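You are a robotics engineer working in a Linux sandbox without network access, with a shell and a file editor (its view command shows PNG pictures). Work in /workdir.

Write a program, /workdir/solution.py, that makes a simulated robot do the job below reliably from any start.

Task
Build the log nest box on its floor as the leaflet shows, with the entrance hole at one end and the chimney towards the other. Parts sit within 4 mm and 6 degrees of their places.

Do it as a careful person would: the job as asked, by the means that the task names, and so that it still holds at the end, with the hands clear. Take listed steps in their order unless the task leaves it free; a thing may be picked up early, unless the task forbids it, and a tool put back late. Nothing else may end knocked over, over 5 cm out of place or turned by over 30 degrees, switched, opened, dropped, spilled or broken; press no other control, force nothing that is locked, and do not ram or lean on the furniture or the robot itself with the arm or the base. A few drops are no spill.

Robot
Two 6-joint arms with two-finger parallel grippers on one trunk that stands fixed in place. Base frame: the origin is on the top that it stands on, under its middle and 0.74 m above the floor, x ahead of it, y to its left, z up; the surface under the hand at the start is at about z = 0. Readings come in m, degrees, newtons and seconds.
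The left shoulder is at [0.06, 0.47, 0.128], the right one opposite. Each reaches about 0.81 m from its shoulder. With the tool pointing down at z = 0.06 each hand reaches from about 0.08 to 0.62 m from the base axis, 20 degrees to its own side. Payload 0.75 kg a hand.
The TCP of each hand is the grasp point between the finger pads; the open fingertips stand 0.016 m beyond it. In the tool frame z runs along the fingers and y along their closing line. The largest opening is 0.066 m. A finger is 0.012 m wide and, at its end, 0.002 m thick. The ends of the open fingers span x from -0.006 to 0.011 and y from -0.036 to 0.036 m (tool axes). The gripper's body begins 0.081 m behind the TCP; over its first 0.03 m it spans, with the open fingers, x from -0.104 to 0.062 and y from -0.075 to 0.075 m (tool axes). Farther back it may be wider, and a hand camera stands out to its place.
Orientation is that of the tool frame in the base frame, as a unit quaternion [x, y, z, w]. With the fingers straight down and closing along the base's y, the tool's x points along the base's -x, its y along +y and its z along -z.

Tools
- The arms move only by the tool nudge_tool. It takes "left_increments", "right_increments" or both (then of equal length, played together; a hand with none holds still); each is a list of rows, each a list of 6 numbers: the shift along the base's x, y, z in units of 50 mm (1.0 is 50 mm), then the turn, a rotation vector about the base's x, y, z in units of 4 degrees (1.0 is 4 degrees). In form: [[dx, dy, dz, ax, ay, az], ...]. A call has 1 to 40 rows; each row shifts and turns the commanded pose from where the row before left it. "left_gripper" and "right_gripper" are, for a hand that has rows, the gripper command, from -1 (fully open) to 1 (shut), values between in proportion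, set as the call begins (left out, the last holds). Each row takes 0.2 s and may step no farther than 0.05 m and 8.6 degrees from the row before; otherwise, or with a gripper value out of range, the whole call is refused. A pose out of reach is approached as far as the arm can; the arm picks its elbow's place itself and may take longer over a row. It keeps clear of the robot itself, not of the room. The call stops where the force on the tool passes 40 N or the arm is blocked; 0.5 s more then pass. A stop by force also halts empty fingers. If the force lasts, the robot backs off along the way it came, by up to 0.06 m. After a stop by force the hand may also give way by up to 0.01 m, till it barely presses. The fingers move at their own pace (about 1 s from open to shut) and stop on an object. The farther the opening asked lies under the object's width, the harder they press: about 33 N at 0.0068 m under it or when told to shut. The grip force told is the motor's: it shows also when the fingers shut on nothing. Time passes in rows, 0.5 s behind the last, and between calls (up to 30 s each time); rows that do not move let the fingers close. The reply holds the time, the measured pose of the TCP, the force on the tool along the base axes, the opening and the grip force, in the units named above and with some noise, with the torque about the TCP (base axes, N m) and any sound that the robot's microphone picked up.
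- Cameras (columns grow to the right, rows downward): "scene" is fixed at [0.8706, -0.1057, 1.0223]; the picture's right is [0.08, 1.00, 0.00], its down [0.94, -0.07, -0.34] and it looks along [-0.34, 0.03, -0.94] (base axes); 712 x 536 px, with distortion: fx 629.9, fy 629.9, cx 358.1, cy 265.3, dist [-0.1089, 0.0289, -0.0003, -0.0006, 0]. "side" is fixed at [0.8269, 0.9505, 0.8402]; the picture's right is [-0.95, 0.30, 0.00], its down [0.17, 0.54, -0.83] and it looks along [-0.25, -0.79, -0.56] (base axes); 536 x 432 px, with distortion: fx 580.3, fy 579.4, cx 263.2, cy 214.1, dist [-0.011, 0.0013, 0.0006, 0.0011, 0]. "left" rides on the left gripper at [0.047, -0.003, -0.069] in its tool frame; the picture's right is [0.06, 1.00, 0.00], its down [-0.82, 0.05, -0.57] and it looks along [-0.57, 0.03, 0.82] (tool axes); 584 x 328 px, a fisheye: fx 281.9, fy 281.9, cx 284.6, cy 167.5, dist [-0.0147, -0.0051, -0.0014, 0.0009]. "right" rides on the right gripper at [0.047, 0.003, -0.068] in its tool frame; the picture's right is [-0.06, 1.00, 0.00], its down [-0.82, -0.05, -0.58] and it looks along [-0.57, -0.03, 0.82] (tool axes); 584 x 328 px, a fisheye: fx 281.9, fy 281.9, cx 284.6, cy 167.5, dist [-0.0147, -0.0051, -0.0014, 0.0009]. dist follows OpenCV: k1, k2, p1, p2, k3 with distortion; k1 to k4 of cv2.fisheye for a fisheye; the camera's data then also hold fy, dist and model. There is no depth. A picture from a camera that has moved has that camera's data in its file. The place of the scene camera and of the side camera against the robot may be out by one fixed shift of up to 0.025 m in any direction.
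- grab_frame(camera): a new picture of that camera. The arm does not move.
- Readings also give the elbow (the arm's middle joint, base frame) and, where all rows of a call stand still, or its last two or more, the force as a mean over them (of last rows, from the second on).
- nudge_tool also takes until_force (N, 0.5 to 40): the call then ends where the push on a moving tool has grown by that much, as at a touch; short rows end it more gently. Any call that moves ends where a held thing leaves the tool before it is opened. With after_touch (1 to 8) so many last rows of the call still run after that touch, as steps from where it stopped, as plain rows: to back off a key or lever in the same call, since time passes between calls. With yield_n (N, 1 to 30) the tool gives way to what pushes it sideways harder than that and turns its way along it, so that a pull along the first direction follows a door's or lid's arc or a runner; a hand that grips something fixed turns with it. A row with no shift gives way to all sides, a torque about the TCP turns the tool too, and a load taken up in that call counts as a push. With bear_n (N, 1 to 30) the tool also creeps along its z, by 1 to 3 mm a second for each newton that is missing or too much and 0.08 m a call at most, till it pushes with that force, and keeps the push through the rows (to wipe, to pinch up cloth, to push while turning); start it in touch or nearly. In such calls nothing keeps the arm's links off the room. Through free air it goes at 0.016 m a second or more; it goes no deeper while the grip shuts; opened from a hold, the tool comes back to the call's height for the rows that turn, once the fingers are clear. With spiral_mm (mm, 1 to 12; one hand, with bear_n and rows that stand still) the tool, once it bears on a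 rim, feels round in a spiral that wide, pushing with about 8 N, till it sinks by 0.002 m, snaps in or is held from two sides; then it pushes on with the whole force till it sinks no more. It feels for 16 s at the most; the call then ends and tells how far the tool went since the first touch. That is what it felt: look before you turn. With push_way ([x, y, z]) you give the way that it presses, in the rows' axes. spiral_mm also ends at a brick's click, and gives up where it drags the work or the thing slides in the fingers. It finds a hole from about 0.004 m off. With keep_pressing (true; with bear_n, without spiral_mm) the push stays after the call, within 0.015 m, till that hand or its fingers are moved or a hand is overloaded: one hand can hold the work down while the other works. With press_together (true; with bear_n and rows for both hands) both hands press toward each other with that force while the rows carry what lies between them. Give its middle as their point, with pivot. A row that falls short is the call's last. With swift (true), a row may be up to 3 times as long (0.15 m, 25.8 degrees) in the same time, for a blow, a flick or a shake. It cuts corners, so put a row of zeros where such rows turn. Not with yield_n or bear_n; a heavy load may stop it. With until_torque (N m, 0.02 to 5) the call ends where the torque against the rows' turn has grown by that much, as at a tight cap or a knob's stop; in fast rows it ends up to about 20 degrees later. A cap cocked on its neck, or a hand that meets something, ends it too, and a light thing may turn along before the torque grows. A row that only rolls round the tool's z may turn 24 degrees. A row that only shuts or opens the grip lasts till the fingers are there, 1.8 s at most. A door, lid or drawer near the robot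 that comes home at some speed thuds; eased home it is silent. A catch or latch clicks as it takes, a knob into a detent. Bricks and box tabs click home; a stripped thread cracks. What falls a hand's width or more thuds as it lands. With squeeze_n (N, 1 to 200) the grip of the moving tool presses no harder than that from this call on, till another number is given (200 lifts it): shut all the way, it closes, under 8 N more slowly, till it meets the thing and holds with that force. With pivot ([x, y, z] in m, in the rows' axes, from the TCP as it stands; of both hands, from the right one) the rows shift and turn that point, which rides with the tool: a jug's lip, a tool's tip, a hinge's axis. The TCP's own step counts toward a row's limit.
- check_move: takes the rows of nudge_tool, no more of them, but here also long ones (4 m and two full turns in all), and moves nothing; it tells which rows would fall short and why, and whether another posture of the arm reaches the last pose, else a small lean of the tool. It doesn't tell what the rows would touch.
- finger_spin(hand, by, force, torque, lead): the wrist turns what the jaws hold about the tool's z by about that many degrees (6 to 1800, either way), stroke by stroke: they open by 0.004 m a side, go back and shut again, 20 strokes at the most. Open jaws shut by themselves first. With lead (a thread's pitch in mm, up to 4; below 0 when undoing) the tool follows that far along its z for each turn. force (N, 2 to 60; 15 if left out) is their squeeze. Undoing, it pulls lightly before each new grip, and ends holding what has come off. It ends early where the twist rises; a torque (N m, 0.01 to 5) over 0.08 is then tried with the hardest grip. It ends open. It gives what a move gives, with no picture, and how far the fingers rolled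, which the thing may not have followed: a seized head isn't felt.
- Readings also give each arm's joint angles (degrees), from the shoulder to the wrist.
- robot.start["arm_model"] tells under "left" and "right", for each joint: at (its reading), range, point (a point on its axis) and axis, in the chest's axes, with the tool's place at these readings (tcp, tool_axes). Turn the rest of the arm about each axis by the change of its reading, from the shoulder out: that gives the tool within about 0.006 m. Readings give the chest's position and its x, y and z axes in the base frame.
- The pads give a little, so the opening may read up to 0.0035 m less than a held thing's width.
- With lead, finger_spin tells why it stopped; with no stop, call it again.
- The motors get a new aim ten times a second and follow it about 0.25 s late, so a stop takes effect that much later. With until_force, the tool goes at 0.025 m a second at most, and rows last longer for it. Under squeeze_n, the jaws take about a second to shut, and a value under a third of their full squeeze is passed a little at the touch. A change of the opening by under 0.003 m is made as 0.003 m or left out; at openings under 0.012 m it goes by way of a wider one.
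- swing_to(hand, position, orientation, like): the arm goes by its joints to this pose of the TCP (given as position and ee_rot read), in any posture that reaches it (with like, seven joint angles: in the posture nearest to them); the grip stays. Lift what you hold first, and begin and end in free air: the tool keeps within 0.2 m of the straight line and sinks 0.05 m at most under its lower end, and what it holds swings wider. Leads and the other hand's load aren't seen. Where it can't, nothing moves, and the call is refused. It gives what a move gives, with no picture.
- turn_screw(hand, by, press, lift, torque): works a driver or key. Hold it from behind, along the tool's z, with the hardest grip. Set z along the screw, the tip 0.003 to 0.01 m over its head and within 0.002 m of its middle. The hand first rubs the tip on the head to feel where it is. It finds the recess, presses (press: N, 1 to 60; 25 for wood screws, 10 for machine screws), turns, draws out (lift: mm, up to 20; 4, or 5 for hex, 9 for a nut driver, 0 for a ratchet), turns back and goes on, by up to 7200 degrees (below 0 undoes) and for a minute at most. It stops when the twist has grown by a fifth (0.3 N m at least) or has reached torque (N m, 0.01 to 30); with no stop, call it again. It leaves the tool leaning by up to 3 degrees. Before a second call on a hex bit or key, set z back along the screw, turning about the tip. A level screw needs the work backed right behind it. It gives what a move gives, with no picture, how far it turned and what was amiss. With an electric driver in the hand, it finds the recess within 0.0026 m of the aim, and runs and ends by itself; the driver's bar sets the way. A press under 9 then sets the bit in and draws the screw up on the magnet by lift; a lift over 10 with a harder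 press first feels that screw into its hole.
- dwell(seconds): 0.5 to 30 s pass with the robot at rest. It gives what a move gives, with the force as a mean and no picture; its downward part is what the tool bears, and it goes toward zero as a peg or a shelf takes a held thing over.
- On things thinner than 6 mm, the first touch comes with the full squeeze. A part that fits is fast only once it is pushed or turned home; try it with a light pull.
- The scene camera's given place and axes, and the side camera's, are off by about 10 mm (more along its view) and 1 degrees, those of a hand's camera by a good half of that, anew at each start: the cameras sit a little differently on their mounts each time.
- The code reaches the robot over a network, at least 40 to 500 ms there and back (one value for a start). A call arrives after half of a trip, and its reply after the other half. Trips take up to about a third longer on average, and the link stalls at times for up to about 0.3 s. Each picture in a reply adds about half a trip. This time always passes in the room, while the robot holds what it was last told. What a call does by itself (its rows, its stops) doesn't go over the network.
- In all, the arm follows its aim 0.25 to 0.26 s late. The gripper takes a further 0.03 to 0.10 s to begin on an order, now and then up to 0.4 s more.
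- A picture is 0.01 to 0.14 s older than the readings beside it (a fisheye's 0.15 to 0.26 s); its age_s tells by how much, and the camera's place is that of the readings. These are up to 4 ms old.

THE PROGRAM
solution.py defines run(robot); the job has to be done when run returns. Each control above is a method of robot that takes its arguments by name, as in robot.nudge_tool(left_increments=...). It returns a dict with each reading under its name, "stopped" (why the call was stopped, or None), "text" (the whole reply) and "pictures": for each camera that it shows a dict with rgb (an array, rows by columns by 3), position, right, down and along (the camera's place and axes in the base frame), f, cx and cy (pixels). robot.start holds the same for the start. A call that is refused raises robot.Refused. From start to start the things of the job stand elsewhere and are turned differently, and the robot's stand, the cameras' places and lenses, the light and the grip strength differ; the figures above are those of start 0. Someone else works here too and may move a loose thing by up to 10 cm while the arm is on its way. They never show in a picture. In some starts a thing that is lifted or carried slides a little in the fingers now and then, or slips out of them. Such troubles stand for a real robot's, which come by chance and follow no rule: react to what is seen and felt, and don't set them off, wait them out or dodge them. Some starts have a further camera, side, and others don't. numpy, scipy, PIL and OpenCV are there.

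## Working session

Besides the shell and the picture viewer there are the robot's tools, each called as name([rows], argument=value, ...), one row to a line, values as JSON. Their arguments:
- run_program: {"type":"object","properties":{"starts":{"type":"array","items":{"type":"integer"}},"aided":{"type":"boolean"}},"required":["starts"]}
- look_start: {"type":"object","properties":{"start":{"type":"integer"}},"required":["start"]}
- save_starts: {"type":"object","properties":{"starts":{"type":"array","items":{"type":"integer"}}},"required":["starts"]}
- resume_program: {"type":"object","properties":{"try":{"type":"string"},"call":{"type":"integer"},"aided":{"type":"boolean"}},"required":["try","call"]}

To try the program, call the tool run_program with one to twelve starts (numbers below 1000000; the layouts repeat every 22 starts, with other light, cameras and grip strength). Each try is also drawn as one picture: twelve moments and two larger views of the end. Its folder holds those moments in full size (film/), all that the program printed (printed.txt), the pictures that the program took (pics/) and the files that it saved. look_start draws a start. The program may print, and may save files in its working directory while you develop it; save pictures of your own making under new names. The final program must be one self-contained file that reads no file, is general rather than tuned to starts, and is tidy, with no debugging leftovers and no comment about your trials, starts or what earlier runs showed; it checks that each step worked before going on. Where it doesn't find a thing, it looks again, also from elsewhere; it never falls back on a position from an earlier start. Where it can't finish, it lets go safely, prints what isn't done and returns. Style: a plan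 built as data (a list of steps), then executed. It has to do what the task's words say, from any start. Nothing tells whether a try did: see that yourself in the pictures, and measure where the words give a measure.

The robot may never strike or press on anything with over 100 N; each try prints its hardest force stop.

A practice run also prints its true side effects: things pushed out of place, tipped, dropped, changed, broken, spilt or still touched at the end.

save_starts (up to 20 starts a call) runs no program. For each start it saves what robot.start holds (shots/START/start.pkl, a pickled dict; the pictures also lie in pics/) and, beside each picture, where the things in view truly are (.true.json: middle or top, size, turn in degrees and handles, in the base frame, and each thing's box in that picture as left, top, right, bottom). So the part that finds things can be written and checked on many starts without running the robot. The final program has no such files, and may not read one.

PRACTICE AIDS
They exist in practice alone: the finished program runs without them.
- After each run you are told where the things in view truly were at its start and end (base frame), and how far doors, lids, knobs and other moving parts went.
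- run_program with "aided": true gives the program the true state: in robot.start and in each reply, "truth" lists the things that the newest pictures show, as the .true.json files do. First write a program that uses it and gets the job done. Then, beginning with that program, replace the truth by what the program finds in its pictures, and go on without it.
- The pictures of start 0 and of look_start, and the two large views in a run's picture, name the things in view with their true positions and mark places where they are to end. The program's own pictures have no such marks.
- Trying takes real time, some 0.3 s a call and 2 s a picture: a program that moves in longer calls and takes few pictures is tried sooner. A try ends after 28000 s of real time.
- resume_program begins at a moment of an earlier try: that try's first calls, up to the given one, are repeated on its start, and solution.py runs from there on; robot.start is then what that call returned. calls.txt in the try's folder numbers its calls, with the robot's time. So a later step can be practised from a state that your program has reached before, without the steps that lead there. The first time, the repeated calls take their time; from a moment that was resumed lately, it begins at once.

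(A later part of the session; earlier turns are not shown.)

```bash
cd /workdir; cat src/a_geometry.py src/b_shapes.py src/c_views.py
```

```text
import copy
import itertools
from dataclasses import dataclass, replace

import cv2
import numpy as np
from scipy.linalg import block_diag
from scipy.spatial import ConvexHull
from scipy.spatial.transform import Rotation

MM = 0.001
DEG = np.pi / 180


# ---------------------------------------------------------------- rigid poses (4 x 4 matrices)

def pose(position=(0, 0, 0), rotation=None):
    T = np.eye(4)
    T[:3, 3] = position
    if rotation is not None:
        T[:3, :3] = rotation
    return T


def turn(axis, degrees):
    """The pose that turns about the x, y or z axis."""
    i, j = {"x": (1, 2), "y": (2, 0), "z": (0, 1)}[axis]
    c, s = np.cos(degrees * DEG), np.sin(degrees * DEG)
    T = np.eye(4)
    T[i, i], T[i, j], T[j, i], T[j, j] = c, -s, s, c
    return T


def shift(x=0.0, y=0.0, z=0.0):
    return pose((x, y, z))


def inverse(T):
    return pose(-T[:3, :3].T @ T[:3, 3], T[:3, :3].T)


def apply(T, points):
    return points @ T[:3, :3].T + T[:3, 3]


def unit(v):
    return v / np.maximum(np.linalg.norm(v, axis=-1, keepdims=True), 1e-12)


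def moved(T, step):
    """T after a shift and a turn about its own origin, both given in the base axes."""
    return pose(T[:3, 3] + step[:3], cv2.Rodrigues(np.array(step[3:], float))[0] @ T[:3, :3])


def gap(T, origin):
    """The step for which moved(origin, step) is T."""
    rotation = Rotation.from_matrix(T[:3, :3] @ origin[:3, :3].T).as_rotvec()
    return np.concatenate([T[:3, 3] - origin[:3, 3], rotation])


def distance(T, other):
    """Metres and degrees between two poses."""
    step = gap(T, other)
    return np.linalg.norm(step[:3]), np.linalg.norm(step[3:]) / DEG


def heading(T):
    return np.arctan2(T[1, 0], T[0, 0]) / DEG


def cross_matrix(v):
    return np.array([[0, -v[2], v[1]], [v[2], 0, -v[0]], [-v[1], v[0], 0]])


def spread(mm, degrees, axes=np.eye(3)):
    """The covariance of a pose with these standard deviations along and about the axes."""
    scale = block_diag(axes, axes) * np.concatenate([np.ones(3) * mm * MM, np.ones(3) * degrees * DEG])
    return scale @ scale.T


def carried(lever):
    """Turns a small step of a body about one point into its step about the point that lies a lever away."""
    A = np.eye(6)
    A[:3, 3:] = -cross_matrix(lever)
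    return A


def motions(centre, steps):
    """A stack of poses, one for each step about the centre."""
    stack = np.tile(np.eye(4), (len(steps), 1, 1))
    stack[:, :3, :3] = Rotation.from_rotvec(steps[:, 3:]).as_matrix()
    stack[:, :3, 3] = centre - stack[:, :3, :3] @ centre + steps[:, :3]
    return stack


# ---------------------------------------------------------------- what the things look like (mm)

RED, WHITE, PLANK, BOARD, PINE, SLATE, STONE, BLACK, FINGER, ANY, HIDDEN = range(11)

# For each colour: log(R/G) and log(B/G), their spreads, and the range of G.
TINTS = np.array([
    (0.76, -0.11, 0.16, 0.10, 15, 130), (0.04, -0.04, 0.06, 0.06, 120, 400),
    (0.16, -0.165, 0.04, 0.06, 80, 190), (0.24, -0.19, 0.05, 0.06, 35, 120),
    (0.18, -0.32, 0.07, 0.07, 130, 400), (0.02, 0.02, 0.05, 0.05, 25, 110),
    (0.08, -0.07, 0.045, 0.05, 100, 200), (0.12, -0.12, 0.15, 0.15, 0, 60),
    (0.03, -0.03, 0.10, 0.10, 12, 100), (0, 0, 9, 9, 0, 400), (0, 0, 9, 9, 0, 400)])
BOARD_RGB = np.array([104.0, 81.0, 66.3])


def block(x0, x1, y0, y1, z0, z1):
    return np.array(list(itertools.product((x0, x1), (y0, y1), (z0, z1))), float)


def prism(outline, axis, *stations):
    """An outline, drawn in the two other axes, repeated at the stations along one axis."""
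    return np.array([np.insert(np.array(corner, float), axis, at) for corner in outline for at in stations])


def octagon(half_width, half_height, chamfer):
    corners = (half_width, half_height - chamfer), (half_width - chamfer, half_height)
    return [(a * i, b * j) for a, b in corners for i in (-1, 1) for j in (-1, 1)]


def circle(u, v, radius):
    return [(u + radius * np.cos(a), v + radius * np.sin(a)) for a in np.arange(16) * np.pi / 8]


def mirrored(pieces, axis):
    return [(colour, corners * np.where(np.arange(3) == axis, -1, 1)) for colour, corners in pieces]


def paired(pieces, axis):
    return pieces + mirrored(pieces, axis)


class Shape:
    """A rigid body of coloured convex pieces, with points along its edges and over its skin."""

    def __init__(self, pieces):
        planes, samples, skin = [], [], []
        for _, corners in pieces:
            hull = ConvexHull(corners * MM)
            faces = hull.equations
            planes.append(faces[np.unique(np.round(faces * (1, 1, 1, 100), 4) + 0.0, axis=0, return_index=True)[1]])
            for face, (triangle, neighbours) in enumerate(zip(hull.points[hull.simplices], hull.neighbors)):
                skin.append(self.cover(*triangle))
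                for k, other in enumerate(neighbours):
                    if other > face and faces[face, :3] @ faces[other, :3] < 0.999:
                        samples.append(self.trace(*np.delete(triangle, k, 0), faces[face, :3], faces[other, :3]))
        most = max(map(len, planes))
        self.planes = np.array([np.vstack([p] + [p[:1]] * (most - len(p))) for p in planes])
        axes = np.vstack([np.eye(3), -np.eye(3)])
        self.bounds = np.hstack([self.planes, [np.column_stack([axes, -(corners * MM @ axes.T).max(0)]) for _, corners in pieces]])
        self.colours = np.array([colour for colour, _ in pieces])
        self.points, self.tangents, self.front, self.back, rest = np.hsplit(np.vstack(samples), 5)
        self.count, self.inset = rest[:, 0].astype(int), rest[:, 1]
        skin = np.vstack([corners * MM for _, corners in pieces] + skin)
        self.low, self.high = skin.min(0), skin.max(0)
        cell = np.median(self.high - self.low) / 8 + 2 * MM
        self.skin = skin[np.unique(np.round(skin / cell), axis=0, return_index=True)[1]]
        self.corners = block(*np.column_stack([self.low, self.high]).ravel())

    @staticmethod
    def trace(a, b, front, back):
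        length = np.linalg.norm(b - a)
        count = np.arange(max(1, int(length / MM)))
        share = (count + 0.5) / len(count)
        same = np.tile(np.concatenate([unit(b - a), front, back]), (len(count), 1))
        return np.column_stack([a + share[:, None] * (b - a), same, count + 1, np.minimum(share, 1 - share) * length, share])

    @staticmethod
    def cover(a, b, c):
        steps = np.linspace(0, 1, min(40, 2 + int(max(np.linalg.norm(b - a), np.linalg.norm(c - a)) / (4 * MM))))
        u, v = (w.ravel() for w in np.meshgrid(steps, steps))
        return (a + u[:, None] * (b - a) + v[:, None] * (c - a))[u + v < 1.001]

    def cast(self, origin, rays):
        """The rays that come near the body, how far each goes to hit it, and the colour there."""
        with np.errstate(divide="ignore", invalid="ignore"):
            a, b = (self.low - origin) / rays, (self.high - origin) / rays
            near = np.flatnonzero(np.maximum(np.minimum(a, b).max(1), 0) <= np.maximum(a, b).min(1))
            slope = (rays[near] @ self.planes[..., :3].reshape(-1, 3).T).reshape(len(near), *self.planes.shape[:2])
            way = -(self.planes[..., :3] @ origin + self.planes[..., 3]) / slope
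        enter, leave = np.where(slope <= 0, way, -np.inf).max(2), np.where(slope > 0, way, np.inf).min(2)
        enter = np.where((enter < leave) & (enter > 0), enter, np.inf)
        return near, enter.min(1), self.colours[enter.argmin(1)]

    def clearance(self, points, most):
        """How near the points come to the body (below zero: inside it)."""
        points = points[((points > self.low - most) & (points < self.high + most)).all(1)]
        beyond = points @ self.bounds[..., :3].reshape(-1, 3).T + self.bounds[..., 3].ravel()
        return beyond.reshape(len(points), *self.bounds.shape[:2]).max(2).min(initial=most)


def make_shapes():
    section, end = octagon(10.8, 10.7, 2.9), octagon(10.1, 10.0, 2.5)
    log = [(RED, np.vstack([prism(section, 0, -43, 43), prism(end, 0, -44, 44)]))] + paired([
        (RED, block(43, 68, -10.8, 10.8, -6.3, 6.3)),
        (WHITE, np.vstack([prism(section, 0, 68, 82.3), prism(end, 0, 83)]))], 0)
    sills = paired([(colour, corners + (0, 56, 18)) for colour, corners in log], 1)
    gable = [(RED, block(-44, 44, -10.8, 10.8, 0, 5.5)), (RED, block(-9.2, 9.2, -10.8, 10.8, 5.5, 59.5))] + paired([
        (RED, prism([(9.2, 5.5), (83, 5.5), (83, 23.7), (9.2, 76.6)], 1, -10.8, 10.8)),
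        (WHITE, block(68, 83, -10.8, 10.8, 0, 5.5))], 0)
    ring = [(WHITE, prism(circle(0, 33.4, 19.7), 1, -11.2, 11.2)), (ANY, prism(circle(0, 33.4, 13.5), 1, -11.3, 11.3))]
    finger = [(FINGER, np.array([(8.2, 0, 16), (-2.4, 0, 16), (18.3, 6, -52), (20.7, 32.7, -52), (-27, 6.8, -52), (-27, 24, -52)])),
              (HIDDEN, prism(circle(15, -51, 12.5), 1, 10, 28)), (HIDDEN, block(-24, 19, 8, 28, -80, -50))]
    return {kind: Shape(pieces) for kind, pieces in {
        "board": [(BOARD, block(-169, 169, -439, 439, 0, 12))],
        "leaflet": [(WHITE, prism([(-2, 3), (-167, 240), (-168, 239), (-3, 2.5)], 1, -215, 215)),
                    (HIDDEN, prism([(-16, 0), (-167, 215), (-190, 0)], 1, -195, 195))],
        "floor": [(PLANK, block(-93.4, 93.4, -93.4, 93.4, 0, 17.6))] + sills,
        "log": log,
        "plain gable": gable,
        "entrance gable": gable + ring,
        "ridge pole": [(PINE, block(-69, 69, -7.6, 7.6, -7.6, 7.6))] + paired([(PINE, block(69, 77.3, -11.3, 11.3, -7.6, 7.6))], 0),
        "roof": [(WHITE, block(-90, 90, -14, 14, 69.8, 93.3)), (PINE, block(35.1, 45.3, -5.1, 5.1, 93.3, 112.1))] + paired([
            (SLATE, prism([(0, 66.8), (90.4, 0), (94.5, 5.5), (4.1, 72.3)], 0, -89.8, 89.8))], 1),
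        "chimney": [(STONE, block(-12.7, 12.7, -12.7, 12.7, -18.3, 18.3)), (BLACK, block(-5.2, 5.2, -5.2, 5.2, -18.4, 18.4))],
        "finger": finger,
        "other finger": mirrored(finger, 1),
        "palm": [(HIDDEN, corners) for corners in (
            block(-26, 26, -77, 77, -105, -71), block(42, 64, -12, 12, -92, -72),
            block(-106, -58, -23, 23, -140, -92), prism(circle(0, 0, 36), 2, -235, -105))],
        "table": [(ANY, block(-200, 900, -1000, 1000, -50, 0))],
        "base": [(HIDDEN, prism(circle(0, 0, 105), 2, -128, -100)), (HIDDEN, prism(circle(0, 0, 75), 2, -100, 30))],
        "upper arm": [(HIDDEN, np.vstack([block(-22, 22, -25, 25, -20, 0), block(-80, 22, -25, 25, 285, 325)])),
                      (HIDDEN, block(-50, 25, -48, 48, 270, 330))],
        "forearm": [(HIDDEN, block(-22, 22, -28, 28, 0, 320)), (HIDDEN, block(-30, 30, -40, 40, 160, 320))],
    }.items()}


SHAPES = make_shapes()


@dataclass(eq=False)
class Thing:
    kind: str
    T: np.ndarray
    doubt: np.ndarray = None

    @property
    def shape(self):
        return SHAPES[self.kind]

    @property
    def middle(self):
        return apply(self.T, (self.shape.low + self.shape.high) / 2)


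def gripper(T, width):
    return [Thing("finger", T @ shift(y=width / 2)), Thing("other finger", T @ shift(y=-width / 2)), Thing("palm", T)]


def cast(things, origin, rays):
    """Depth, colour and number of the thing that each ray meets first. The table has the number -1."""
    with np.errstate(divide="ignore"):
        depth = np.where(rays[:, 2] < 0, -origin[2] / rays[:, 2], np.inf)
    colour, owner = np.full(len(rays), ANY), np.full(len(rays), -1)
    for number, thing in enumerate(things):
        R = thing.T[:3, :3]
        near, way, tint = thing.shape.cast((origin - thing.T[:3, 3]) @ R, rays @ R)
        first = way < depth[near]
        depth[near[first]], colour[near[first]], owner[near[first]] = way[first], tint[first], number
    return depth, colour, owner


def clearance(these, those, most=40 * MM):
    """How near these things come to those, up to the most that matters. Below zero they overlap."""
    boxes = [[apply(thing.T, thing.shape.corners) for thing in group] for group in (these, those)]
    for (a, box), (b, other) in itertools.product(zip(these, boxes[0]), zip(those, boxes[1])):
        if most > 0 and (box.max(0) + most > other.min(0)).all() and (other.max(0) + most > box.min(0)).all():
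            T = inverse(b.T) @ a.T
            most = b.shape.clearance(apply(T, a.shape.skin), most)
            most = a.shape.clearance(apply(inverse(T), b.shape.skin), most)
    return most


# ---------------------------------------------------------------- pictures, and fitting poses to them

def likeness(rgb, colour):
    """From 0 to 1: how well pixels suit a colour."""
    red, green, blue = np.moveaxis(np.log(rgb + 4), -1, 0)
    a, b, spread_a, spread_b, dark, light = np.moveaxis(TINTS[colour], -1, 0)
    beyond = np.maximum(0, np.maximum(np.log(dark + 4) - green, green - np.log(light + 4)))
    misfit = ((red - green - a) / spread_a) ** 2 + ((blue - green - b) / spread_b) ** 2 + (beyond / 0.15) ** 2
    return (1 / (1 + misfit / 6) ** 2).astype(np.float32)


def sample(image, pixels):
    where = pixels.reshape(pixels.shape[0], -1, 2).astype(np.float32)
    values = cv2.remap(image, where, None, cv2.INTER_LINEAR, borderMode=cv2.BORDER_REPLICATE)
    return values.reshape(pixels.shape[:-1] + image.shape[2:])


def camera_pose(picture):
    axes = np.column_stack([picture["right"], picture["down"], picture["along"]])
    return pose(picture["position"], Rotation.from_matrix(axes).as_matrix())


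class Outline:
    """Points where a picture should show a border between two colours."""

    def __init__(self, **columns):
        self.__dict__.update(columns)

    def keep(self, chosen):
        return Outline(**{name: column[chosen] for name, column in self.__dict__.items()})


class View:
    """A picture with its lens, the camera's pose in the room, and the robot's parts that are in the way."""

    def __init__(self, picture, balance=1.0):
        self.image = (picture["rgb"] * balance).astype(np.float32)
        self.size = np.array(self.image.shape[1::-1])
        self.focal = np.array([picture["f"], picture.get("fy", picture["f"])])
        self.centre = np.array([picture["cx"], picture["cy"]])
        self.fisheye = picture.get("model") == "fisheye"
        self.lens = np.array(picture.get("dist", np.zeros(5)), float)
        self.T = camera_pose(picture)
        self.riding, self.screens, self.maps = [], [], {}

    def map(self, colour, blur=1.2):
        if (colour, blur) not in self.maps:
            self.maps[colour, blur] = cv2.GaussianBlur(likeness(self.image, colour), (0, 0), blur)
        return self.maps[colour, blur]

    def project(self, local):
        x, y, z = np.moveaxis(local, -1, 0)
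        k = self.lens
        if self.fisheye:
            radius = np.maximum(np.hypot(x, y), 1e-9)
            angle = np.arctan2(radius, z)
            scale = angle * np.polyval([*k[3::-1], 1], angle ** 2) / radius
            return np.stack([x * scale, y * scale], -1) * self.focal + self.centre
        x, y = x / np.maximum(z, MM), y / np.maximum(z, MM)
        r2 = np.minimum(x * x + y * y, 1.0)
        scale = 1 + r2 * (k[0] + r2 * (k[1] + r2 * k[4]))
        flat = [x * scale + 2 * k[2] * x * y + k[3] * (r2 + 2 * x * x), y * scale + k[2] * (r2 + 2 * y * y) + 2 * k[3] * x * y]
        return np.stack(flat, -1) * self.focal + self.centre

    def pixels(self, points):
        return self.project(apply(inverse(self.T), points))

    def holds(self, pixels):
        inside = ((pixels > 3) & (pixels < self.size - 4)).all(-1)
        return inside & (np.linalg.norm(pixels - self.centre, axis=-1) < 275) if self.fisheye else inside

    def rays(self, pixels):
        matrix = np.array([[self.focal[0], 0, self.centre[0]], [0, self.focal[1], self.centre[1]], [0, 0, 1]])
        undistort = cv2.fisheye.undistortPoints if self.fisheye else cv2.undistortPoints
        flat = undistort(np.array(pixels, float).reshape(-1, 1, 2), matrix, self.lens).reshape(-1, 2)
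        return unit(np.column_stack([flat, np.ones(len(flat))])) @ self.T[:3, :3].T

    def cast(self, things, rays):
        in_the_way = self.screens + [Thing(thing.kind, self.T @ thing.T) for thing in self.riding]
        return cast(things + in_the_way, self.T[:3, 3], rays)

    def render(self, things, low, high, stride):
        """A grid of pixels, and the colour and the number of the thing that each should show."""
        pixels = np.stack(np.meshgrid(*map(np.arange, low, high, (stride, stride))), -1)
        _, colour, owner = self.cast(things, self.rays(pixels))
        return pixels, np.where(self.holds(pixels), colour.reshape(pixels.shape[:2]), HIDDEN), owner.reshape(pixels.shape[:2])

    def outline(self, things, spacing=5, subjects=None, blind=(FINGER, HIDDEN)):
        eye, pixel = self.T[:3, 3], 1 / self.focal[0]
        parts = []
        for thing in subjects or things:
            shape, number = thing.shape, things.index(thing)
            towards = apply(inverse(thing.T), eye) - shape.points
            size = np.linalg.norm(towards, axis=1) * pixel
            stride = np.maximum(1, np.round(spacing * size / MM)).astype(int)
            k = np.flatnonzero(((shape.count + stride // 2) % stride == 0) & (shape.inset > 1.2 * size))
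            k = k[((towards[k] * shape.front[k]).sum(1) > 0) | ((towards[k] * shape.back[k]).sum(1) > 0)]
            parts.append((apply(thing.T, shape.points[k]), shape.tangents[k] @ thing.T[:3, :3].T, np.full(len(k), number)))
        point, tangent, owner = map(np.concatenate, zip(*parts))
        ray = unit(point - eye)
        line = Outline(point=point, tangent=tangent, owner=owner, ray=ray, depth=np.linalg.norm(point - eye, axis=1),
                       pixel=self.pixels(point), side=unit(np.cross(ray, tangent)) * pixel)
        line = line.keep(self.holds(line.pixel) & (ray @ self.T[:3, 2] > 0.3))

        def beside(step):
            found = self.cast(things, np.vstack([line.ray - step * line.side, line.ray + step * line.side]))
            return [column.reshape(2, -1) for column in found]

        depth, (line.before, line.after), owner = beside(0.02)
        in_shadow = (owner[0] != owner[1]) & (depth.max(0) < line.depth + 1.2 * MM)
        line = line.keep((depth.min(0) > line.depth - 0.7 * MM) & (line.before != line.after) & ~in_shadow
                         & ~np.isin(line.before, blind) & ~np.isin(line.after, blind))
        _, (before, after), _ = beside(2.5)
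        line = line.keep((before == line.before) & (after == line.after))
        along = unit(self.pixels(line.point + 1e-5 * line.tangent) - line.pixel)
        normal = along[:, ::-1] * (-1, 1)
        stretch = ((self.pixels(line.point + 0.01 * line.side * line.depth[:, None]) - line.pixel) * normal).sum(1) / 0.01
        line.normal = normal * np.sign(stretch)[:, None]
        line.pull = line.side * (np.abs(stretch) / line.depth / pixel ** 2)[:, None]
        return line

    def measure(self, line, reach):
        """How many pixels beside each point its border truly lies, and how far to trust that."""
        if not len(line.pixel):
            return np.zeros(0), np.zeros(0)
        steps = np.arange(-reach - 3, reach + 4)
        across = line.pixel[:, None] + steps[:, None] * line.normal[:, None]
        along = line.normal[:, None, ::-1] * (1, -1)
        profile = sum(sample(self.image, across + k * along) for k in (-1, 0, 1)) / 3
        before, after = (profile[:, :-6] + profile[:, 1:-5]) / 2, (profile[:, 5:-1] + profile[:, 6:]) / 2
        suits = 1.0
        for rgb, own, other in (before, line.before[:, None], line.after[:, None]), (after, line.after[:, None], line.before[:, None]):
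            suits = suits * np.where(own == ANY, 1 - 0.9 * likeness(rgb, other), likeness(rgb, own))
        change = unit(after - before)
        slope = profile[:, 2:] - profile[:, :-2]
        early, here, late = ((slope[:, k:k + 2 * reach + 1] * change).sum(2) for k in (1, 2, 3))
        score = np.sqrt(suits) * np.minimum(here / 40, 1) * ((here >= early) & (here > late) & (suits > 0.02))
        score = score * np.exp(-0.5 * (steps[3:-3] / (reach + 1)) ** 2)
        row, best = np.arange(len(score)), score.argmax(1)
        window = (profile[row[:, None], best[:, None] + np.arange(7)] * change[row, best][:, None]).sum(2)
        rise = np.maximum(np.diff(window, axis=1), 0) ** 2
        offset = best - reach + rise @ (np.arange(6) - 2.5) / (rise.sum(1) + 1e-6)
        return offset, np.minimum(1, 2.5 * score[row, best]) * (score[row, best] > 0.06)


@dataclass
class Tie:
    """What is known beforehand: the item's pose is near offset, taken from the base's pose if there is a base."""
    item: object
    offset: np.ndarray
    doubt: np.ndarray
    base: object = None

    def rows(self, columns):
        J = np.zeros((6, 6 * len(columns)))
        J[:, columns[self.item]] = np.eye(6)
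        expected = self.offset if self.base is None else self.base.T @ self.offset
        if self.base in columns:
            J[:, columns[self.base]] = -np.eye(6)
            J[:3, columns[self.base]][:, 3:] = cross_matrix(expected[:3, 3] - self.base.T[:3, 3])
        scale = np.linalg.inv(np.linalg.cholesky(self.doubt))
        return scale @ J, scale @ gap(expected, self.item.T)


@dataclass
class Support:
    """How many outline points a fit expected, how many it found, and the covariance that it leaves."""
    expected: int
    found: int
    doubt: np.ndarray

    @property
    def share(self):
        return self.found / (self.expected + 2)

    @property
    def good(self):
        return self.found >= 8 and self.share > 0.4

    @property
    def poor(self):
        return self.expected >= 15 and self.share < 0.33


def edge_rows(view, things, line, columns):
    """How the outline moves in the picture when the camera or a thing moves."""
    J = np.zeros((len(line.pixel), 6 * len(columns)))
    for item, own, sign in [(view, slice(None), -1)] + [(thing, line.owner == n, 1) for n, thing in enumerate(things)]:
        if item in columns:
            J[own, columns[item]] = sign * np.hstack([line.pull[own], np.cross(line.point[own] - item.T[:3, 3], line.pull[own])])
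    return J


def solve(J, offset, trust, prior, wanted, reach):
    """The step that suits most of the measured offsets, its covariance, and which offsets it suits."""
    step = np.zeros(J.shape[1])
    for tolerance in reach, reach / 2, max(reach / 4, 0.5), max(reach / 4, 0.5):
        weighted = J.T * (trust / (1 + ((offset - J @ step) / tolerance) ** 2))
        doubt = np.linalg.inv(weighted @ J + prior.T @ prior)
        step = doubt @ (weighted @ offset + prior.T @ wanted)
    return step, doubt, (trust > 0) & (np.abs(offset - J @ step) < 1.2)


def fit(views, things, ties, reaches, subjects=None):
    """Moves the tied cameras and things until their outlines lie on the borders in the pictures."""
    columns = {tie.item: slice(6 * n, 6 * n + 6) for n, tie in enumerate(ties)}
    for reach in reaches:
        lines = [view.outline(things, 5 if reach < 6 else 8, subjects) for view in views]
        offset, trust = map(np.concatenate, zip(*(view.measure(line, reach) for view, line in zip(views, lines))))
        J = np.vstack([edge_rows(view, things, line, columns) for view, line in zip(views, lines)])
        prior, wanted = map(np.concatenate, zip(*(tie.rows(columns) for tie in ties)))
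        step, doubt, found = solve(J, offset, trust, prior, wanted, reach)
        for item, column in columns.items():
            item.T = moved(item.T, step[column])
    owner = np.concatenate([line.owner for line in lines])
    source = np.repeat(np.arange(len(views)), [len(line.owner) for line in lines])
    return {item: Support(int((numbers == n).sum()), int(found[numbers == n].sum()), doubt[columns[item], columns[item]])
            for group, numbers in ((things, owner), (views, source)) for n, item in enumerate(group) if item in columns}


def best_motion(views, lines, colours, stack, blur):
    """The motion of the outlines after which the colours suit their own sides best and the opposite ones least."""
    score = np.zeros(len(stack))
    for view, line in zip(views, lines):
        line = line.keep(np.isin(line.before, colours) | np.isin(line.after, colours))
        line = line.keep(slice(None, None, 1 + len(line.pixel) // 150))
        pixels = view.pixels(line.point @ stack[:, :3, :3].transpose(0, 2, 1) + stack[:, None, :3, 3])
        for colour in colours:
            inward = (1 + blur) * line.normal * (1.0 * (line.after == colour) - (line.before == colour))[:, None]
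            own = inward.any(1)
            if own.any():
                inside, outside = (sample(view.map(colour, blur), pixels[:, own] + k * inward[own]) for k in (1, -1))
                score += (inside - outside).sum(1)
    return stack[score.argmax()]


def search(views, things, item, doubt, count):
    """Tries poses that the doubt allows for a camera or a thing, ever nearer to the best one so far."""
    random = np.random.default_rng(0)
    for scale, blur, number in (1.3, 3, count), (0.45, 2, count // 4), (0.15, 1.2, count // 4):
        steps = random.normal(size=(number, 6)) @ np.linalg.cholesky(doubt).T * scale
        steps[0] = 0
        stack = motions(item.T[:3, 3], steps)
        if item in views:
            item.T = inverse(best_motion([item], [item.outline(things, 9)], [RED, PINE, SLATE], stack, blur)) @ item.T
        else:
            colours = [colour for colour in set(item.shape.colours) if colour < ANY]
            item.T = best_motion(views, [view.outline(things, 5, [item]) for view in views], colours, stack, blur) @ item.T


def find_mount(shots, mount):
    """The camera's pose on its hand, from the fingers' outlines in pictures with known openings."""
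    hand, views = shift(z=1), [view for view, _ in shots]

    def outlines(camera):
        for view, width in shots:
            view.T = camera
            yield view.outline(gripper(hand, width), 8, blind=(HIDDEN,))

    shifts = np.array(list(itertools.product(*[np.arange(-16, 17, 2) * MM] * 3, [0], [0], [0])))
    camera = inverse(best_motion(views, list(outlines(hand @ mount)), [FINGER], motions(np.zeros(3), shifts), 2)) @ hand @ mount
    prior = np.linalg.inv(np.linalg.cholesky(spread(8, 0.7)))
    for reach in 6, 4, 3, 2, 2:
        lines = list(outlines(camera))
        offset, trust = map(np.concatenate, zip(*(view.measure(line, reach) for view, line in zip(views, lines))))
        J = np.vstack([edge_rows(view, [], line, {view: slice(6)}) for view, line in zip(views, lines)])
        camera = moved(camera, solve(J, offset, trust, prior, prior @ gap(hand @ mount, camera), reach)[0])
    return inverse(hand) @ camera
```

```bash
cd /workdir; cat src/d_finding.py src/e_arm.py
```

```text
# ---------------------------------------------------------------- finding things in a picture

BOARD_TOP = 12 * MM
FEET = {"log": 0.8 * MM, "ridge pole": 0.4 * MM}
CELL = 3 * MM
AREA = np.stack(np.meshgrid(np.arange(0.06, 0.86, CELL), np.arange(-0.8, 0.8, CELL), indexing="ij"), -1)

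# The ways in which each kind of thing can lie.
UPRIGHT, TIPPED = np.eye(4), turn("x", 90)
RESTS = {kind: [UPRIGHT] for kind in ("board", "leaflet", "floor", "roof")}
RESTS.update({kind: [UPRIGHT, TIPPED] for kind in ("log", "plain gable", "entrance gable", "ridge pole", "chimney")})


def white_balance(rgb):
    """The gains that give the board, seen round the red parts, its usual colour."""
    rgb = cv2.blur(rgb.astype(np.float32), (3, 3))
    red = cv2.morphologyEx(np.uint8(rgb[..., 0] > 1.75 * rgb[..., 1] + 8), cv2.MORPH_OPEN, np.ones((4, 4)))
    away = cv2.distanceTransform(1 - red, cv2.DIST_L2, 3)
    around = rgb[(away > 6) & (away < 16)]
    around = around[(around[:, 0] > 1.08 * around[:, 1]) & (around[:, 0] < 1.6 * around[:, 1])]
    return BOARD_RGB / np.median(around, axis=0) if len(around) > 200 else np.ones(3)


def levelled(T):
    """The pose after the least turn that sets one of its axes upright."""
    axis = T[:3, np.abs(T[2, :3]).argmax()]
    return moved(T, [0, 0, 0, *np.cross(axis, (0, 0, np.sign(axis[2])))])


def lay(thing, board):
    """Lowers a thing on to the board or the table. Tells whether it is sure to lie level there."""
    corners = apply(thing.T, thing.shape.corners)
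    on_board = np.zeros(9, bool)
    if board is not None:
        local = apply(inverse(board.T), np.vstack([corners, thing.middle]))
        on_board = (np.abs(local[:, :2]) < board.shape.high[:2]).all(1)
    thing.T = shift(z=BOARD_TOP * on_board[-1] + FEET.get(thing.kind, 0) - corners[:, 2].min()) @ thing.T
    level = on_board.all() or not on_board.any() or thing.kind in ("floor", "leaflet")
    thing.doubt = spread((10, 10, 0.3), (0.15, 0.15, 5)) if level else spread((10, 10, 3), (2, 2, 5))
    return level


def probes(kind, rest):
    """Groups of points on a lying thing that show one colour, and groups beside it that lack its main colour."""
    thing = Thing(kind, rest)
    corners = apply(rest, thing.shape.corners)
    low, high = corners.min(0), corners.max(0)
    xs, ys = (np.linspace(a + 4 * MM, b - 4 * MM, int(np.clip((b - a) / (6 * MM), 3, 25)) | 1) for a, b in zip(low[:2], high[:2]))
    eye = np.array([0, 0, 100.0])
    rays = unit(np.array([(x, y, 0) for x in xs for y in ys]) - eye)
    depth, colours, owner = cast([thing], eye, rays)
    points = (eye + rays * depth[:, None] + (0, 0, BOARD_TOP * (kind not in ("board", "leaflet")) - low[2]))[owner == 0]
    colours = colours[owner == 0]
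    groups = [(colour, True, points[(colours == colour) & ((points[:, 0] > 0) == half)])
              for colour in set(colours) if colour < ANY for half in (False, True)]
    for outward in np.vstack([np.eye(3)[:2], -np.eye(3)[:2]]):
        rim = points[points @ outward > (points @ outward).max() - MM]
        groups.append((np.bincount(colours[colours < ANY]).argmax(), False, rim + outward * (12 * MM + (high - low).max() / 60)))
    most = 18 if (high - low).max() < 0.3 else 90
    return [(colour, shows, np.random.default_rng(0).permutation(group)[:most if shows else most // 3])
            for colour, shows, group in groups if len(group)]


def sightings(view, known, kind, rest, board):
    """Poses at which the colours that the known things leave unexplained suit this kind of thing, best first."""
    _, colour, owner = view.render(known, (0, 0), view.size, 2)
    taken = cv2.resize(np.float32((owner >= 0) & (colour != BOARD) | np.isin(colour, (FINGER, HIDDEN))), tuple(view.size))
    groups, margin, maps = probes(kind, rest), int(0.55 / CELL), {}

    def seen_from_above(colour, level):
        if (colour, level) not in maps:
            pixels = view.pixels(np.dstack([AREA, np.full(AREA.shape[:2], level * 6 * MM)]))
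            free = (1 - sample(taken, pixels)) * view.holds(pixels)
            maps[colour, level] = np.pad(free * sample(view.map(colour), pixels) + (1 - free) * 0.2, margin, constant_values=0.2)
        return maps[colour, level]

    score, yaw = np.zeros((2, *AREA.shape[:2]), np.float32)
    for degrees in range(-30, 31, 3) if kind == "leaflet" else range(-180, 180, 5):
        product = 1.0
        for colour, shows, points in groups:
            cells = np.round(apply(turn("z", degrees), points) / (CELL, CELL, 6 * MM)).astype(int) + (margin, margin, 0)
            mean = sum(seen_from_above(colour, k)[i:i + len(score), j:j + score.shape[1]] for i, j, k in cells) / len(cells)
            product *= mean if shows else 1 - 0.7 * mean
        yaw[product > score] = degrees
        score = np.maximum(score, product)
    score **= 1 / (len(groups) - 4)
    if board is not None:
        outside = (np.abs((AREA - board.T[:2, 3]) @ board.T[:2, :2]) - board.shape.high[:2]).max(2)
        score *= np.clip(1.2 - outside / 0.3, 0, 1)
    while score.max() > 0.15:
        i, j = np.unravel_index(score.argmax(), score.shape)
        yield score[i, j], shift(*AREA[i, j]) @ turn("z", yaw[i, j]) @ rest
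        score[max(i - 6, 0):i + 7, max(j - 6, 0):j + 7] = 0


def refine(views, known, thing, board):
    """Fits a roughly placed thing to the pictures and tells how well they bear it out."""
    lay(thing, board)
    degrees = 0.7 / np.linalg.norm(thing.shape.high - thing.shape.low)
    search(views, known + [thing], thing, spread((6, 6, 0.01), (0.01, 0.01, degrees)), 1200)
    lay(thing, board)
    return fit(views, known + [thing], [Tie(thing, thing.T, thing.doubt)], (3, 2, 2), [thing])[thing]


def find(view, known, kind, count, board, rests=(UPRIGHT,)):
    """Up to count things of a kind that the picture shows besides the known ones."""
    tried, found = [], []
    for rest in rests:
        own = []
        for score, T in sightings(view, known, kind, rest, board):
            if len(own) == count + 4:
                break
            if all(np.linalg.norm((other.T - T)[:2, 3]) > 30 * MM for share, _, other in own if share > 0.5):
                thing = Thing(kind, T)
                own.append((refine([view], known, thing, board).share, score, thing))
        tried += own
    for share, score, thing in sorted(tried, key=lambda entry: -entry[0] * entry[1]):
        core = apply(thing.T, 0.7 * thing.shape.skin) + 0.3 * thing.middle - 0.3 * thing.T[:3, 3]
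        overlaps = any(other.shape.clearance(apply(inverse(other.T), core), MM) < -MM for other in known + found if other is not board)
        if share > 0.35 and len(found) < count and not overlaps:
            found.append(thing)
    return found


def agreement(views, things, thing, colour):
    """How well the pixels where a thing should show a colour suit that colour."""
    values = [np.full(20, 0.3)]
    for view in views:
        box = view.pixels(apply(thing.T, thing.shape.corners))
        low, high = np.maximum(box.min(0), 0), np.minimum(box.max(0), view.size)
        if (high - low > 2).all():
            pixels, colours, owner = view.render(things, low, high, 1.5)
            values.append(sample(view.map(colour), pixels)[(colours == colour) & (owner == things.index(thing))])
    return np.concatenate(values).mean()


# ---------------------------------------------------------------- an arm: where it truly is, and how to get it elsewhere

class Trouble(Exception):
    """Something did not go as meant."""


PINCH = np.array([2.9, 0, 10]) * MM
FULL_WIDTH = 66 * MM
SHOULDER, WRIST = np.eye(6, dtype=bool)[1], np.arange(6) > 2

# For each joint: how far it sags, how far friction holds it back, how that drifts with the posture, and how it scatters.
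SAG, PLAY, DRIFT, SCATTER = np.array([(0, 0.65, 0.5, 0, 0.15, 0), (0.2, 0.6, 0.38, 0.03, 0.03, 0.2),
                                      (0.08, 0.25, 0.22, 0.08, 0.1, 0.08), (0.07, 0.13, 0.12, 0.17, 0.19, 0.18)]) * DEG

# What separates the true pose from the readings: the joints' zeros, their give under the arm's weight,
# the places of the base and of the tool, and a rest that holds only near the present posture.
ZEROS, GIVE, BASE, TOOL, REST = (slice(n, n + 6) for n in range(0, 30, 6))
ERRORS = np.repeat([2.2 * DEG, 2.2 * DEG, 0.3 * DEG, 0.6 * DEG, 20 * MM, 0.7 * DEG, MM, 0.5 * DEG, 1.2 * MM, 0.3 * DEG], 3)


def tool_pose(x, y, z, yaw=0, lean=0):
    return shift(x, y, z) @ turn("z", yaw) @ turn("y", 180 - lean)


class Arm:
    def __init__(self, robot, side):
        self.robot, self.side = robot, side
        start = robot.start
        model, chest = start["arm_model"][side], np.array(start["chest position"])
        points = np.vstack([np.array(model["point"])[[1, 3, 5]], model["tcp"]]) + chest
        self.shoulder, self.lengths = points[0], np.linalg.norm(np.diff(points, axis=0), axis=1)
        self.q = self.inverse_kinematics(pose(points[3], np.transpose(model["tool_axes"])))
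        self.signs = np.sign((self.jacobian(self.q, chest)[3:].T * np.delete(model["axis"], 2, 0)).sum(1))
        self.zeros = self.q - self.signs * np.delete(model["at"], 2) * DEG
        limits = np.sort(self.zeros + self.signs * np.delete(model["range"], 2, 0).T * DEG, axis=0)
        self.low, self.high = limits[0] + 5 * DEG, limits[1] - 5 * DEG
        self.low[[2, 4]] = 20 * DEG, 14 * DEG
        self.width = start[f"{side}_width"]
        self.mount = self.read_mount = inverse(self.read_pose(start)) @ camera_pose(start["pictures"][side])
        self.error, self.doubt = np.zeros(len(ERRORS)), np.diag(ERRORS ** 2)
        # Each joint sags from its aim and stops short of it by its play. The aim itself is known only by reckoning.
        self.aim = self.inverse_kinematics(shift(z=8 * MM) @ levelled(self.read_pose(start)))
        self.sag, self.play = SAG.copy(), PLAY.copy()
        self.drag_doubt = np.diag(np.concatenate([[3 * MM] * 3, [0.3 * DEG] * 3, DRIFT * 2, PLAY * 0.3]) ** 2)
        self.load = self.grip = None

    def read_pose(self, reading):
        return pose(reading[f"{self.side}_position"], Rotation.from_quat(reading[f"{self.side}_ee_rot"]).as_matrix())

    def frames(self, q):
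        frame, frames = pose(self.shoulder), []
        for axis, angle, length in zip("zyyzyz", q / DEG, (0, 0, self.lengths[0], self.lengths[1], 0, self.lengths[2])):
            frame = frame @ shift(z=length) @ turn(axis, angle)
            frames.append(frame)
        return frames

    def inverse_kinematics(self, T):
        upper, fore, tool = self.lengths
        wrist = T[:3, 3] - tool * T[:3, 2] - self.shoulder
        span = np.linalg.norm(wrist)
        if not 0.1 < span < upper + fore:
            return None
        waist, slope = np.arctan2(wrist[1], wrist[0]), np.arctan2(np.hypot(*wrist[:2]), wrist[2])
        first = slope - np.arccos((upper ** 2 + span ** 2 - fore ** 2) / (2 * upper * span))
        second = slope + np.arccos((fore ** 2 + span ** 2 - upper ** 2) / (2 * fore * span))
        M = turn("y", -second / DEG) @ turn("z", -waist / DEG) @ T
        return np.array([waist, first, second - first, np.arctan2(M[1, 2], M[0, 2]),
                         np.arccos(np.clip(M[2, 2], -1, 1)), np.arctan2(M[2, 1], -M[2, 0])])

    def jacobian(self, q, point):
        frames = self.frames(q)
        axes = np.array([frame[:3, k] for frame, k in zip(frames, (2, 1, 1, 2, 1, 2))])
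        return np.hstack([np.cross(axes, point - np.array(frames)[:, :3, 3]), axes]).T

    @staticmethod
    def bend(q, error):
        """How far the joints truly stand from their readings."""
        (s, s3, s4), (c, c3, c4) = (f([q[1] + q[2], q[3], q[4]]) for f in (np.sin, np.cos))
        elbow = 3.7 * s + 0.8 * (s * c4 + c * c3 * s4)
        weight = [0, 6 * np.sin(q[1]) + elbow - 6, elbow - 3, -0.8 * s * s3 * s4, 0.8 * (c * s4 + s * c3 * c4), 0]
        return error[ZEROS] + error[GIVE] * weight

    def tool(self, q=None, error=None):
        """Where the tool truly is at these readings."""
        q, error = self.q if q is None else q, self.error if error is None else error
        chain = self.frames(q + self.bend(q, error))[-1]
        return moved(moved(np.eye(4), error[BASE]) @ chain @ moved(np.eye(4), error[TOOL]), error[REST])

    def joints_for(self, T):
        """The readings at which the tool truly has this pose, or None if it is out of reach."""
        base, tool = (inverse(moved(np.eye(4), self.error[part])) for part in (BASE, TOOL))
        true = self.inverse_kinematics(base @ moved(T, -self.error[REST]) @ tool)
        if true is None:
            return None
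        return true - self.bend(true - self.bend(true, self.error), self.error)

    def strain(self, q):
        """How awkward a posture is; infinite beyond the joints' limits."""
        if q is None or (q < self.low).any() or (q > self.high).any():
            return np.inf
        return (np.maximum(0, 1 - np.minimum(q - self.low, self.high - q) / (20 * DEG)) ** 2).sum() + 0.05 * (q[3:] ** 2) @ (1, 0, 1)

    def body(self, q=None, width=None):
        """The fingers, the palm and the two links."""
        q = self.q if q is None else q
        base, frames = moved(np.eye(4), self.error[BASE]), self.frames(q + self.bend(q, self.error))
        links = [Thing("upper arm", base @ frames[1]), Thing("forearm", base @ frames[2])]
        return gripper(self.tool(q), self.width if width is None else width) + links

    def raised(self, q, height):
        """The posture in which the shoulder alone has lifted the tool by that height."""
        lever = self.tool(q)[:3, 3] - self.shoulder - self.error[BASE][:3]
        radius = lever[0] * np.cos(q[0]) + lever[1] * np.sin(q[0])
        rise = np.arcsin(np.clip((lever[2] + height) / np.hypot(radius, lever[2]), -1, 0.9)) - np.arctan2(lever[2], radius)
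        return q - SHOULDER * rise

    # -- learning from the hand's camera

    def camera(self):
        """The camera's expected pose, and how that depends on the errors."""
        T = self.tool() @ self.mount
        steps = np.eye(len(ERRORS)) * 1e-5
        return T, np.array([gap(self.tool(error=self.error + step) @ self.mount, T) for step in steps]).T / 1e-5

    def camera_doubt(self):
        H = self.camera()[1]
        return H @ self.doubt @ H.T

    def learn(self, seen, doubt_left):
        """Takes in where a fit has put the camera."""
        for _ in range(3):
            T, H = self.camera()
            before = H @ self.doubt @ H.T
            gain = self.doubt @ H.T @ np.linalg.inv(before)
            self.error = self.error + gain @ gap(seen, T)
        left = np.linalg.inv(np.linalg.inv(doubt_left + spread(0.2, 0.05)) + 1e-3 * np.linalg.inv(before))
        self.doubt = self.doubt - gain @ (before - left) @ gain.T

    def forget(self, share, upset=0):
        """Lets that share of what is known about the rest lapse, and allows for an upset of so many times its size."""
        keep = np.ones(len(ERRORS))
        keep[REST] = 1 - share
        self.error = self.error * keep
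        self.doubt = self.doubt * np.outer(keep, keep) + np.diag((1 - keep ** 2) * ERRORS ** 2)
        self.doubt[REST, REST] += np.diag((upset * ERRORS[REST]) ** 2)

    def note(self, T, q):
        """Takes in a new reading of the tool's pose together with the joint angles, which are rounded differently."""
        chain = self.frames(q)[-1]
        J = self.jacobian(q, chain[:3, 3]) * 0.05 * DEG
        q = q + 0.05 * DEG * J.T @ np.linalg.solve(J @ J.T + spread(0.1, 0.06), gap(T, chain))
        self.forget(1 - np.exp(-np.linalg.norm(q - self.q) / (60 * DEG) - 0.01))
        self.q = q
        if self.load:
            self.load.T = self.tool() @ self.grip

    # -- moving

    def send(self, rows, **options):
        reply = self.robot.nudge_tool(**{f"{self.side}_increments": np.round(rows, 6).tolist()}, **options)
        self.note(self.read_pose(reply), self.zeros + self.signs * np.delete(reply[f"{self.side}_joint angles"], 2) * DEG)
        self.width = reply[f"{self.side}_width"]
        if reply["stopped"]:
            self.aim = self.q - self.sag
            self.drag_doubt[:6, :6] += spread(8, 1.5)
            raise Trouble(f"the {self.side} arm was stopped: {reply['stopped']}")

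    def rows_to(self, aim, pace):
        """Rows that take the joints to a new aim, easing in and out."""
        for count in itertools.count(2):
            speed = np.minimum(1, np.minimum(np.arange(count) + 0.6, count - 0.6 - np.arange(count)) / 2.5)
            path = [self.frames(self.aim + share * (aim - self.aim))[-1] for share in np.cumsum([0, *speed]) / speed.sum()]
            steps = np.array([gap(after, before) for before, after in zip(path, path[1:])])
            if (np.linalg.norm(steps.reshape(-1, 2, 3), axis=2) < pace * np.array([45 * MM, 8.2 * DEG])).all():
                self.aim = aim
                return list(steps / np.repeat([50 * MM, 4 * DEG], 3))

    def move(self, *goals, pace=1.0, touching=False, opening=None):
        """Takes the readings through these postures, allowing for sag and play. Idle joints rest in the middle of their play."""
        options = {} if opening is None else {f"{self.side}_gripper": 1 - 2 * opening / FULL_WIDTH}
        start, way, rows = self.q, np.zeros(6), []
        for before, goal in zip((start,) + goals, goals):
            way = np.where(np.abs(goal - before) > 0.02 * DEG, np.sign(goal - before), way)
            rows += self.rows_to(goal - self.sag + way * self.play, pace) + [np.zeros(6)]
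        for first in range(0, len(rows), 40):
            self.send(rows[first:first + 40], **options)
        self.learn_drag(goals[-1], way * (not touching), min(1, np.linalg.norm(goals[-1] - start) / (40 * DEG)))

    def learn_drag(self, goal, way, change):
        """Corrects the aim, the sag and the play by how far the joints that moved have missed their goal."""
        self.drag_doubt[6:, 6:] += np.diag(np.concatenate([(0.1 + change) * DRIFT, (0.03 + 0.1 * change) * PLAY]) ** 2)
        T = self.frames(self.aim)[-1]
        from_pose = np.linalg.inv(self.jacobian(self.aim, T[:3, 3])) @ block_diag(np.eye(3), T[:3, :3])
        H = np.hstack([from_pose, np.eye(6), -np.diag(way)])[way != 0]
        gain = self.drag_doubt @ H.T @ np.linalg.inv(H @ self.drag_doubt @ H.T + np.diag(((1 + 0.5 * change) * SCATTER[way != 0]) ** 2))
        aim, sag, play = (gain @ (self.q - goal)[way != 0]).reshape(3, 6)
        self.aim, self.sag, self.play = self.aim + from_pose @ aim, self.sag + sag, np.clip(self.play + play, 0, 2.5 * PLAY)
        self.drag_doubt = self.drag_doubt - gain @ H @ self.drag_doubt

    def set_opening(self, opening, **options):
        self.send([np.zeros(6)], **{f"{self.side}_gripper": 1 - 2 * opening / FULL_WIDTH}, **options)

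    def fewest_moves(self, T, point, tolerance, choices=((0, 0), (1, 0), (0, 1), (1, 1))):
        """A posture near enough to a pose, at a point, that leaves the waist and the elbow as they stand if it can."""
        exact = self.joints_for(T)
        if exact is None:
            raise Trouble(f"the {self.side} arm cannot reach that far")
        J = self.jacobian(exact + self.bend(exact, self.error), point - self.error[BASE][:3]) / tolerance[:, None]
        scatter = (np.linalg.norm(J, axis=0) * SCATTER) ** 2
        options = []
        for waist, elbow in choices:
            free = np.array([waist, 1, elbow, 1, 1, 1], bool)
            off = (self.q - exact) * ~free
            off[free] = -np.linalg.lstsq(J[:, free], J @ off, rcond=None)[0]
            options.append((((J @ off) ** 2).sum() + scatter @ free, np.where(free, exact + off, self.q)))
        return min(options, key=lambda option: option[0])[1]

    def poise(self, T, point, tolerance, height):
        """Brings the tool to that height, from where shoulder and wrist can lower it to a pose. Tells how far it had to go."""
        start = self.tool()
        for _ in range(4):
            above = self.raised(self.fewest_moves(T, point, tolerance), height)
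            if (np.abs(above - self.q) < np.array([0.01, 0.35, 0.01, 0.7, 0.7, 1]) * DEG).all():
                break
            self.move(np.where(SHOULDER & (np.abs(above - self.q) < 0.35 * DEG), self.q, above), pace=0.4)
        return distance(self.tool(), start)[0]

    def descend(self, T, point, tolerance, pace):
        """Trims the wrist and then lowers the tool to a pose by the shoulder."""
        goal = self.fewest_moves(T, point, tolerance, [(0, 0)])
        self.move(np.where(WRIST, goal, self.q), goal, pace=pace, touching=True)
```

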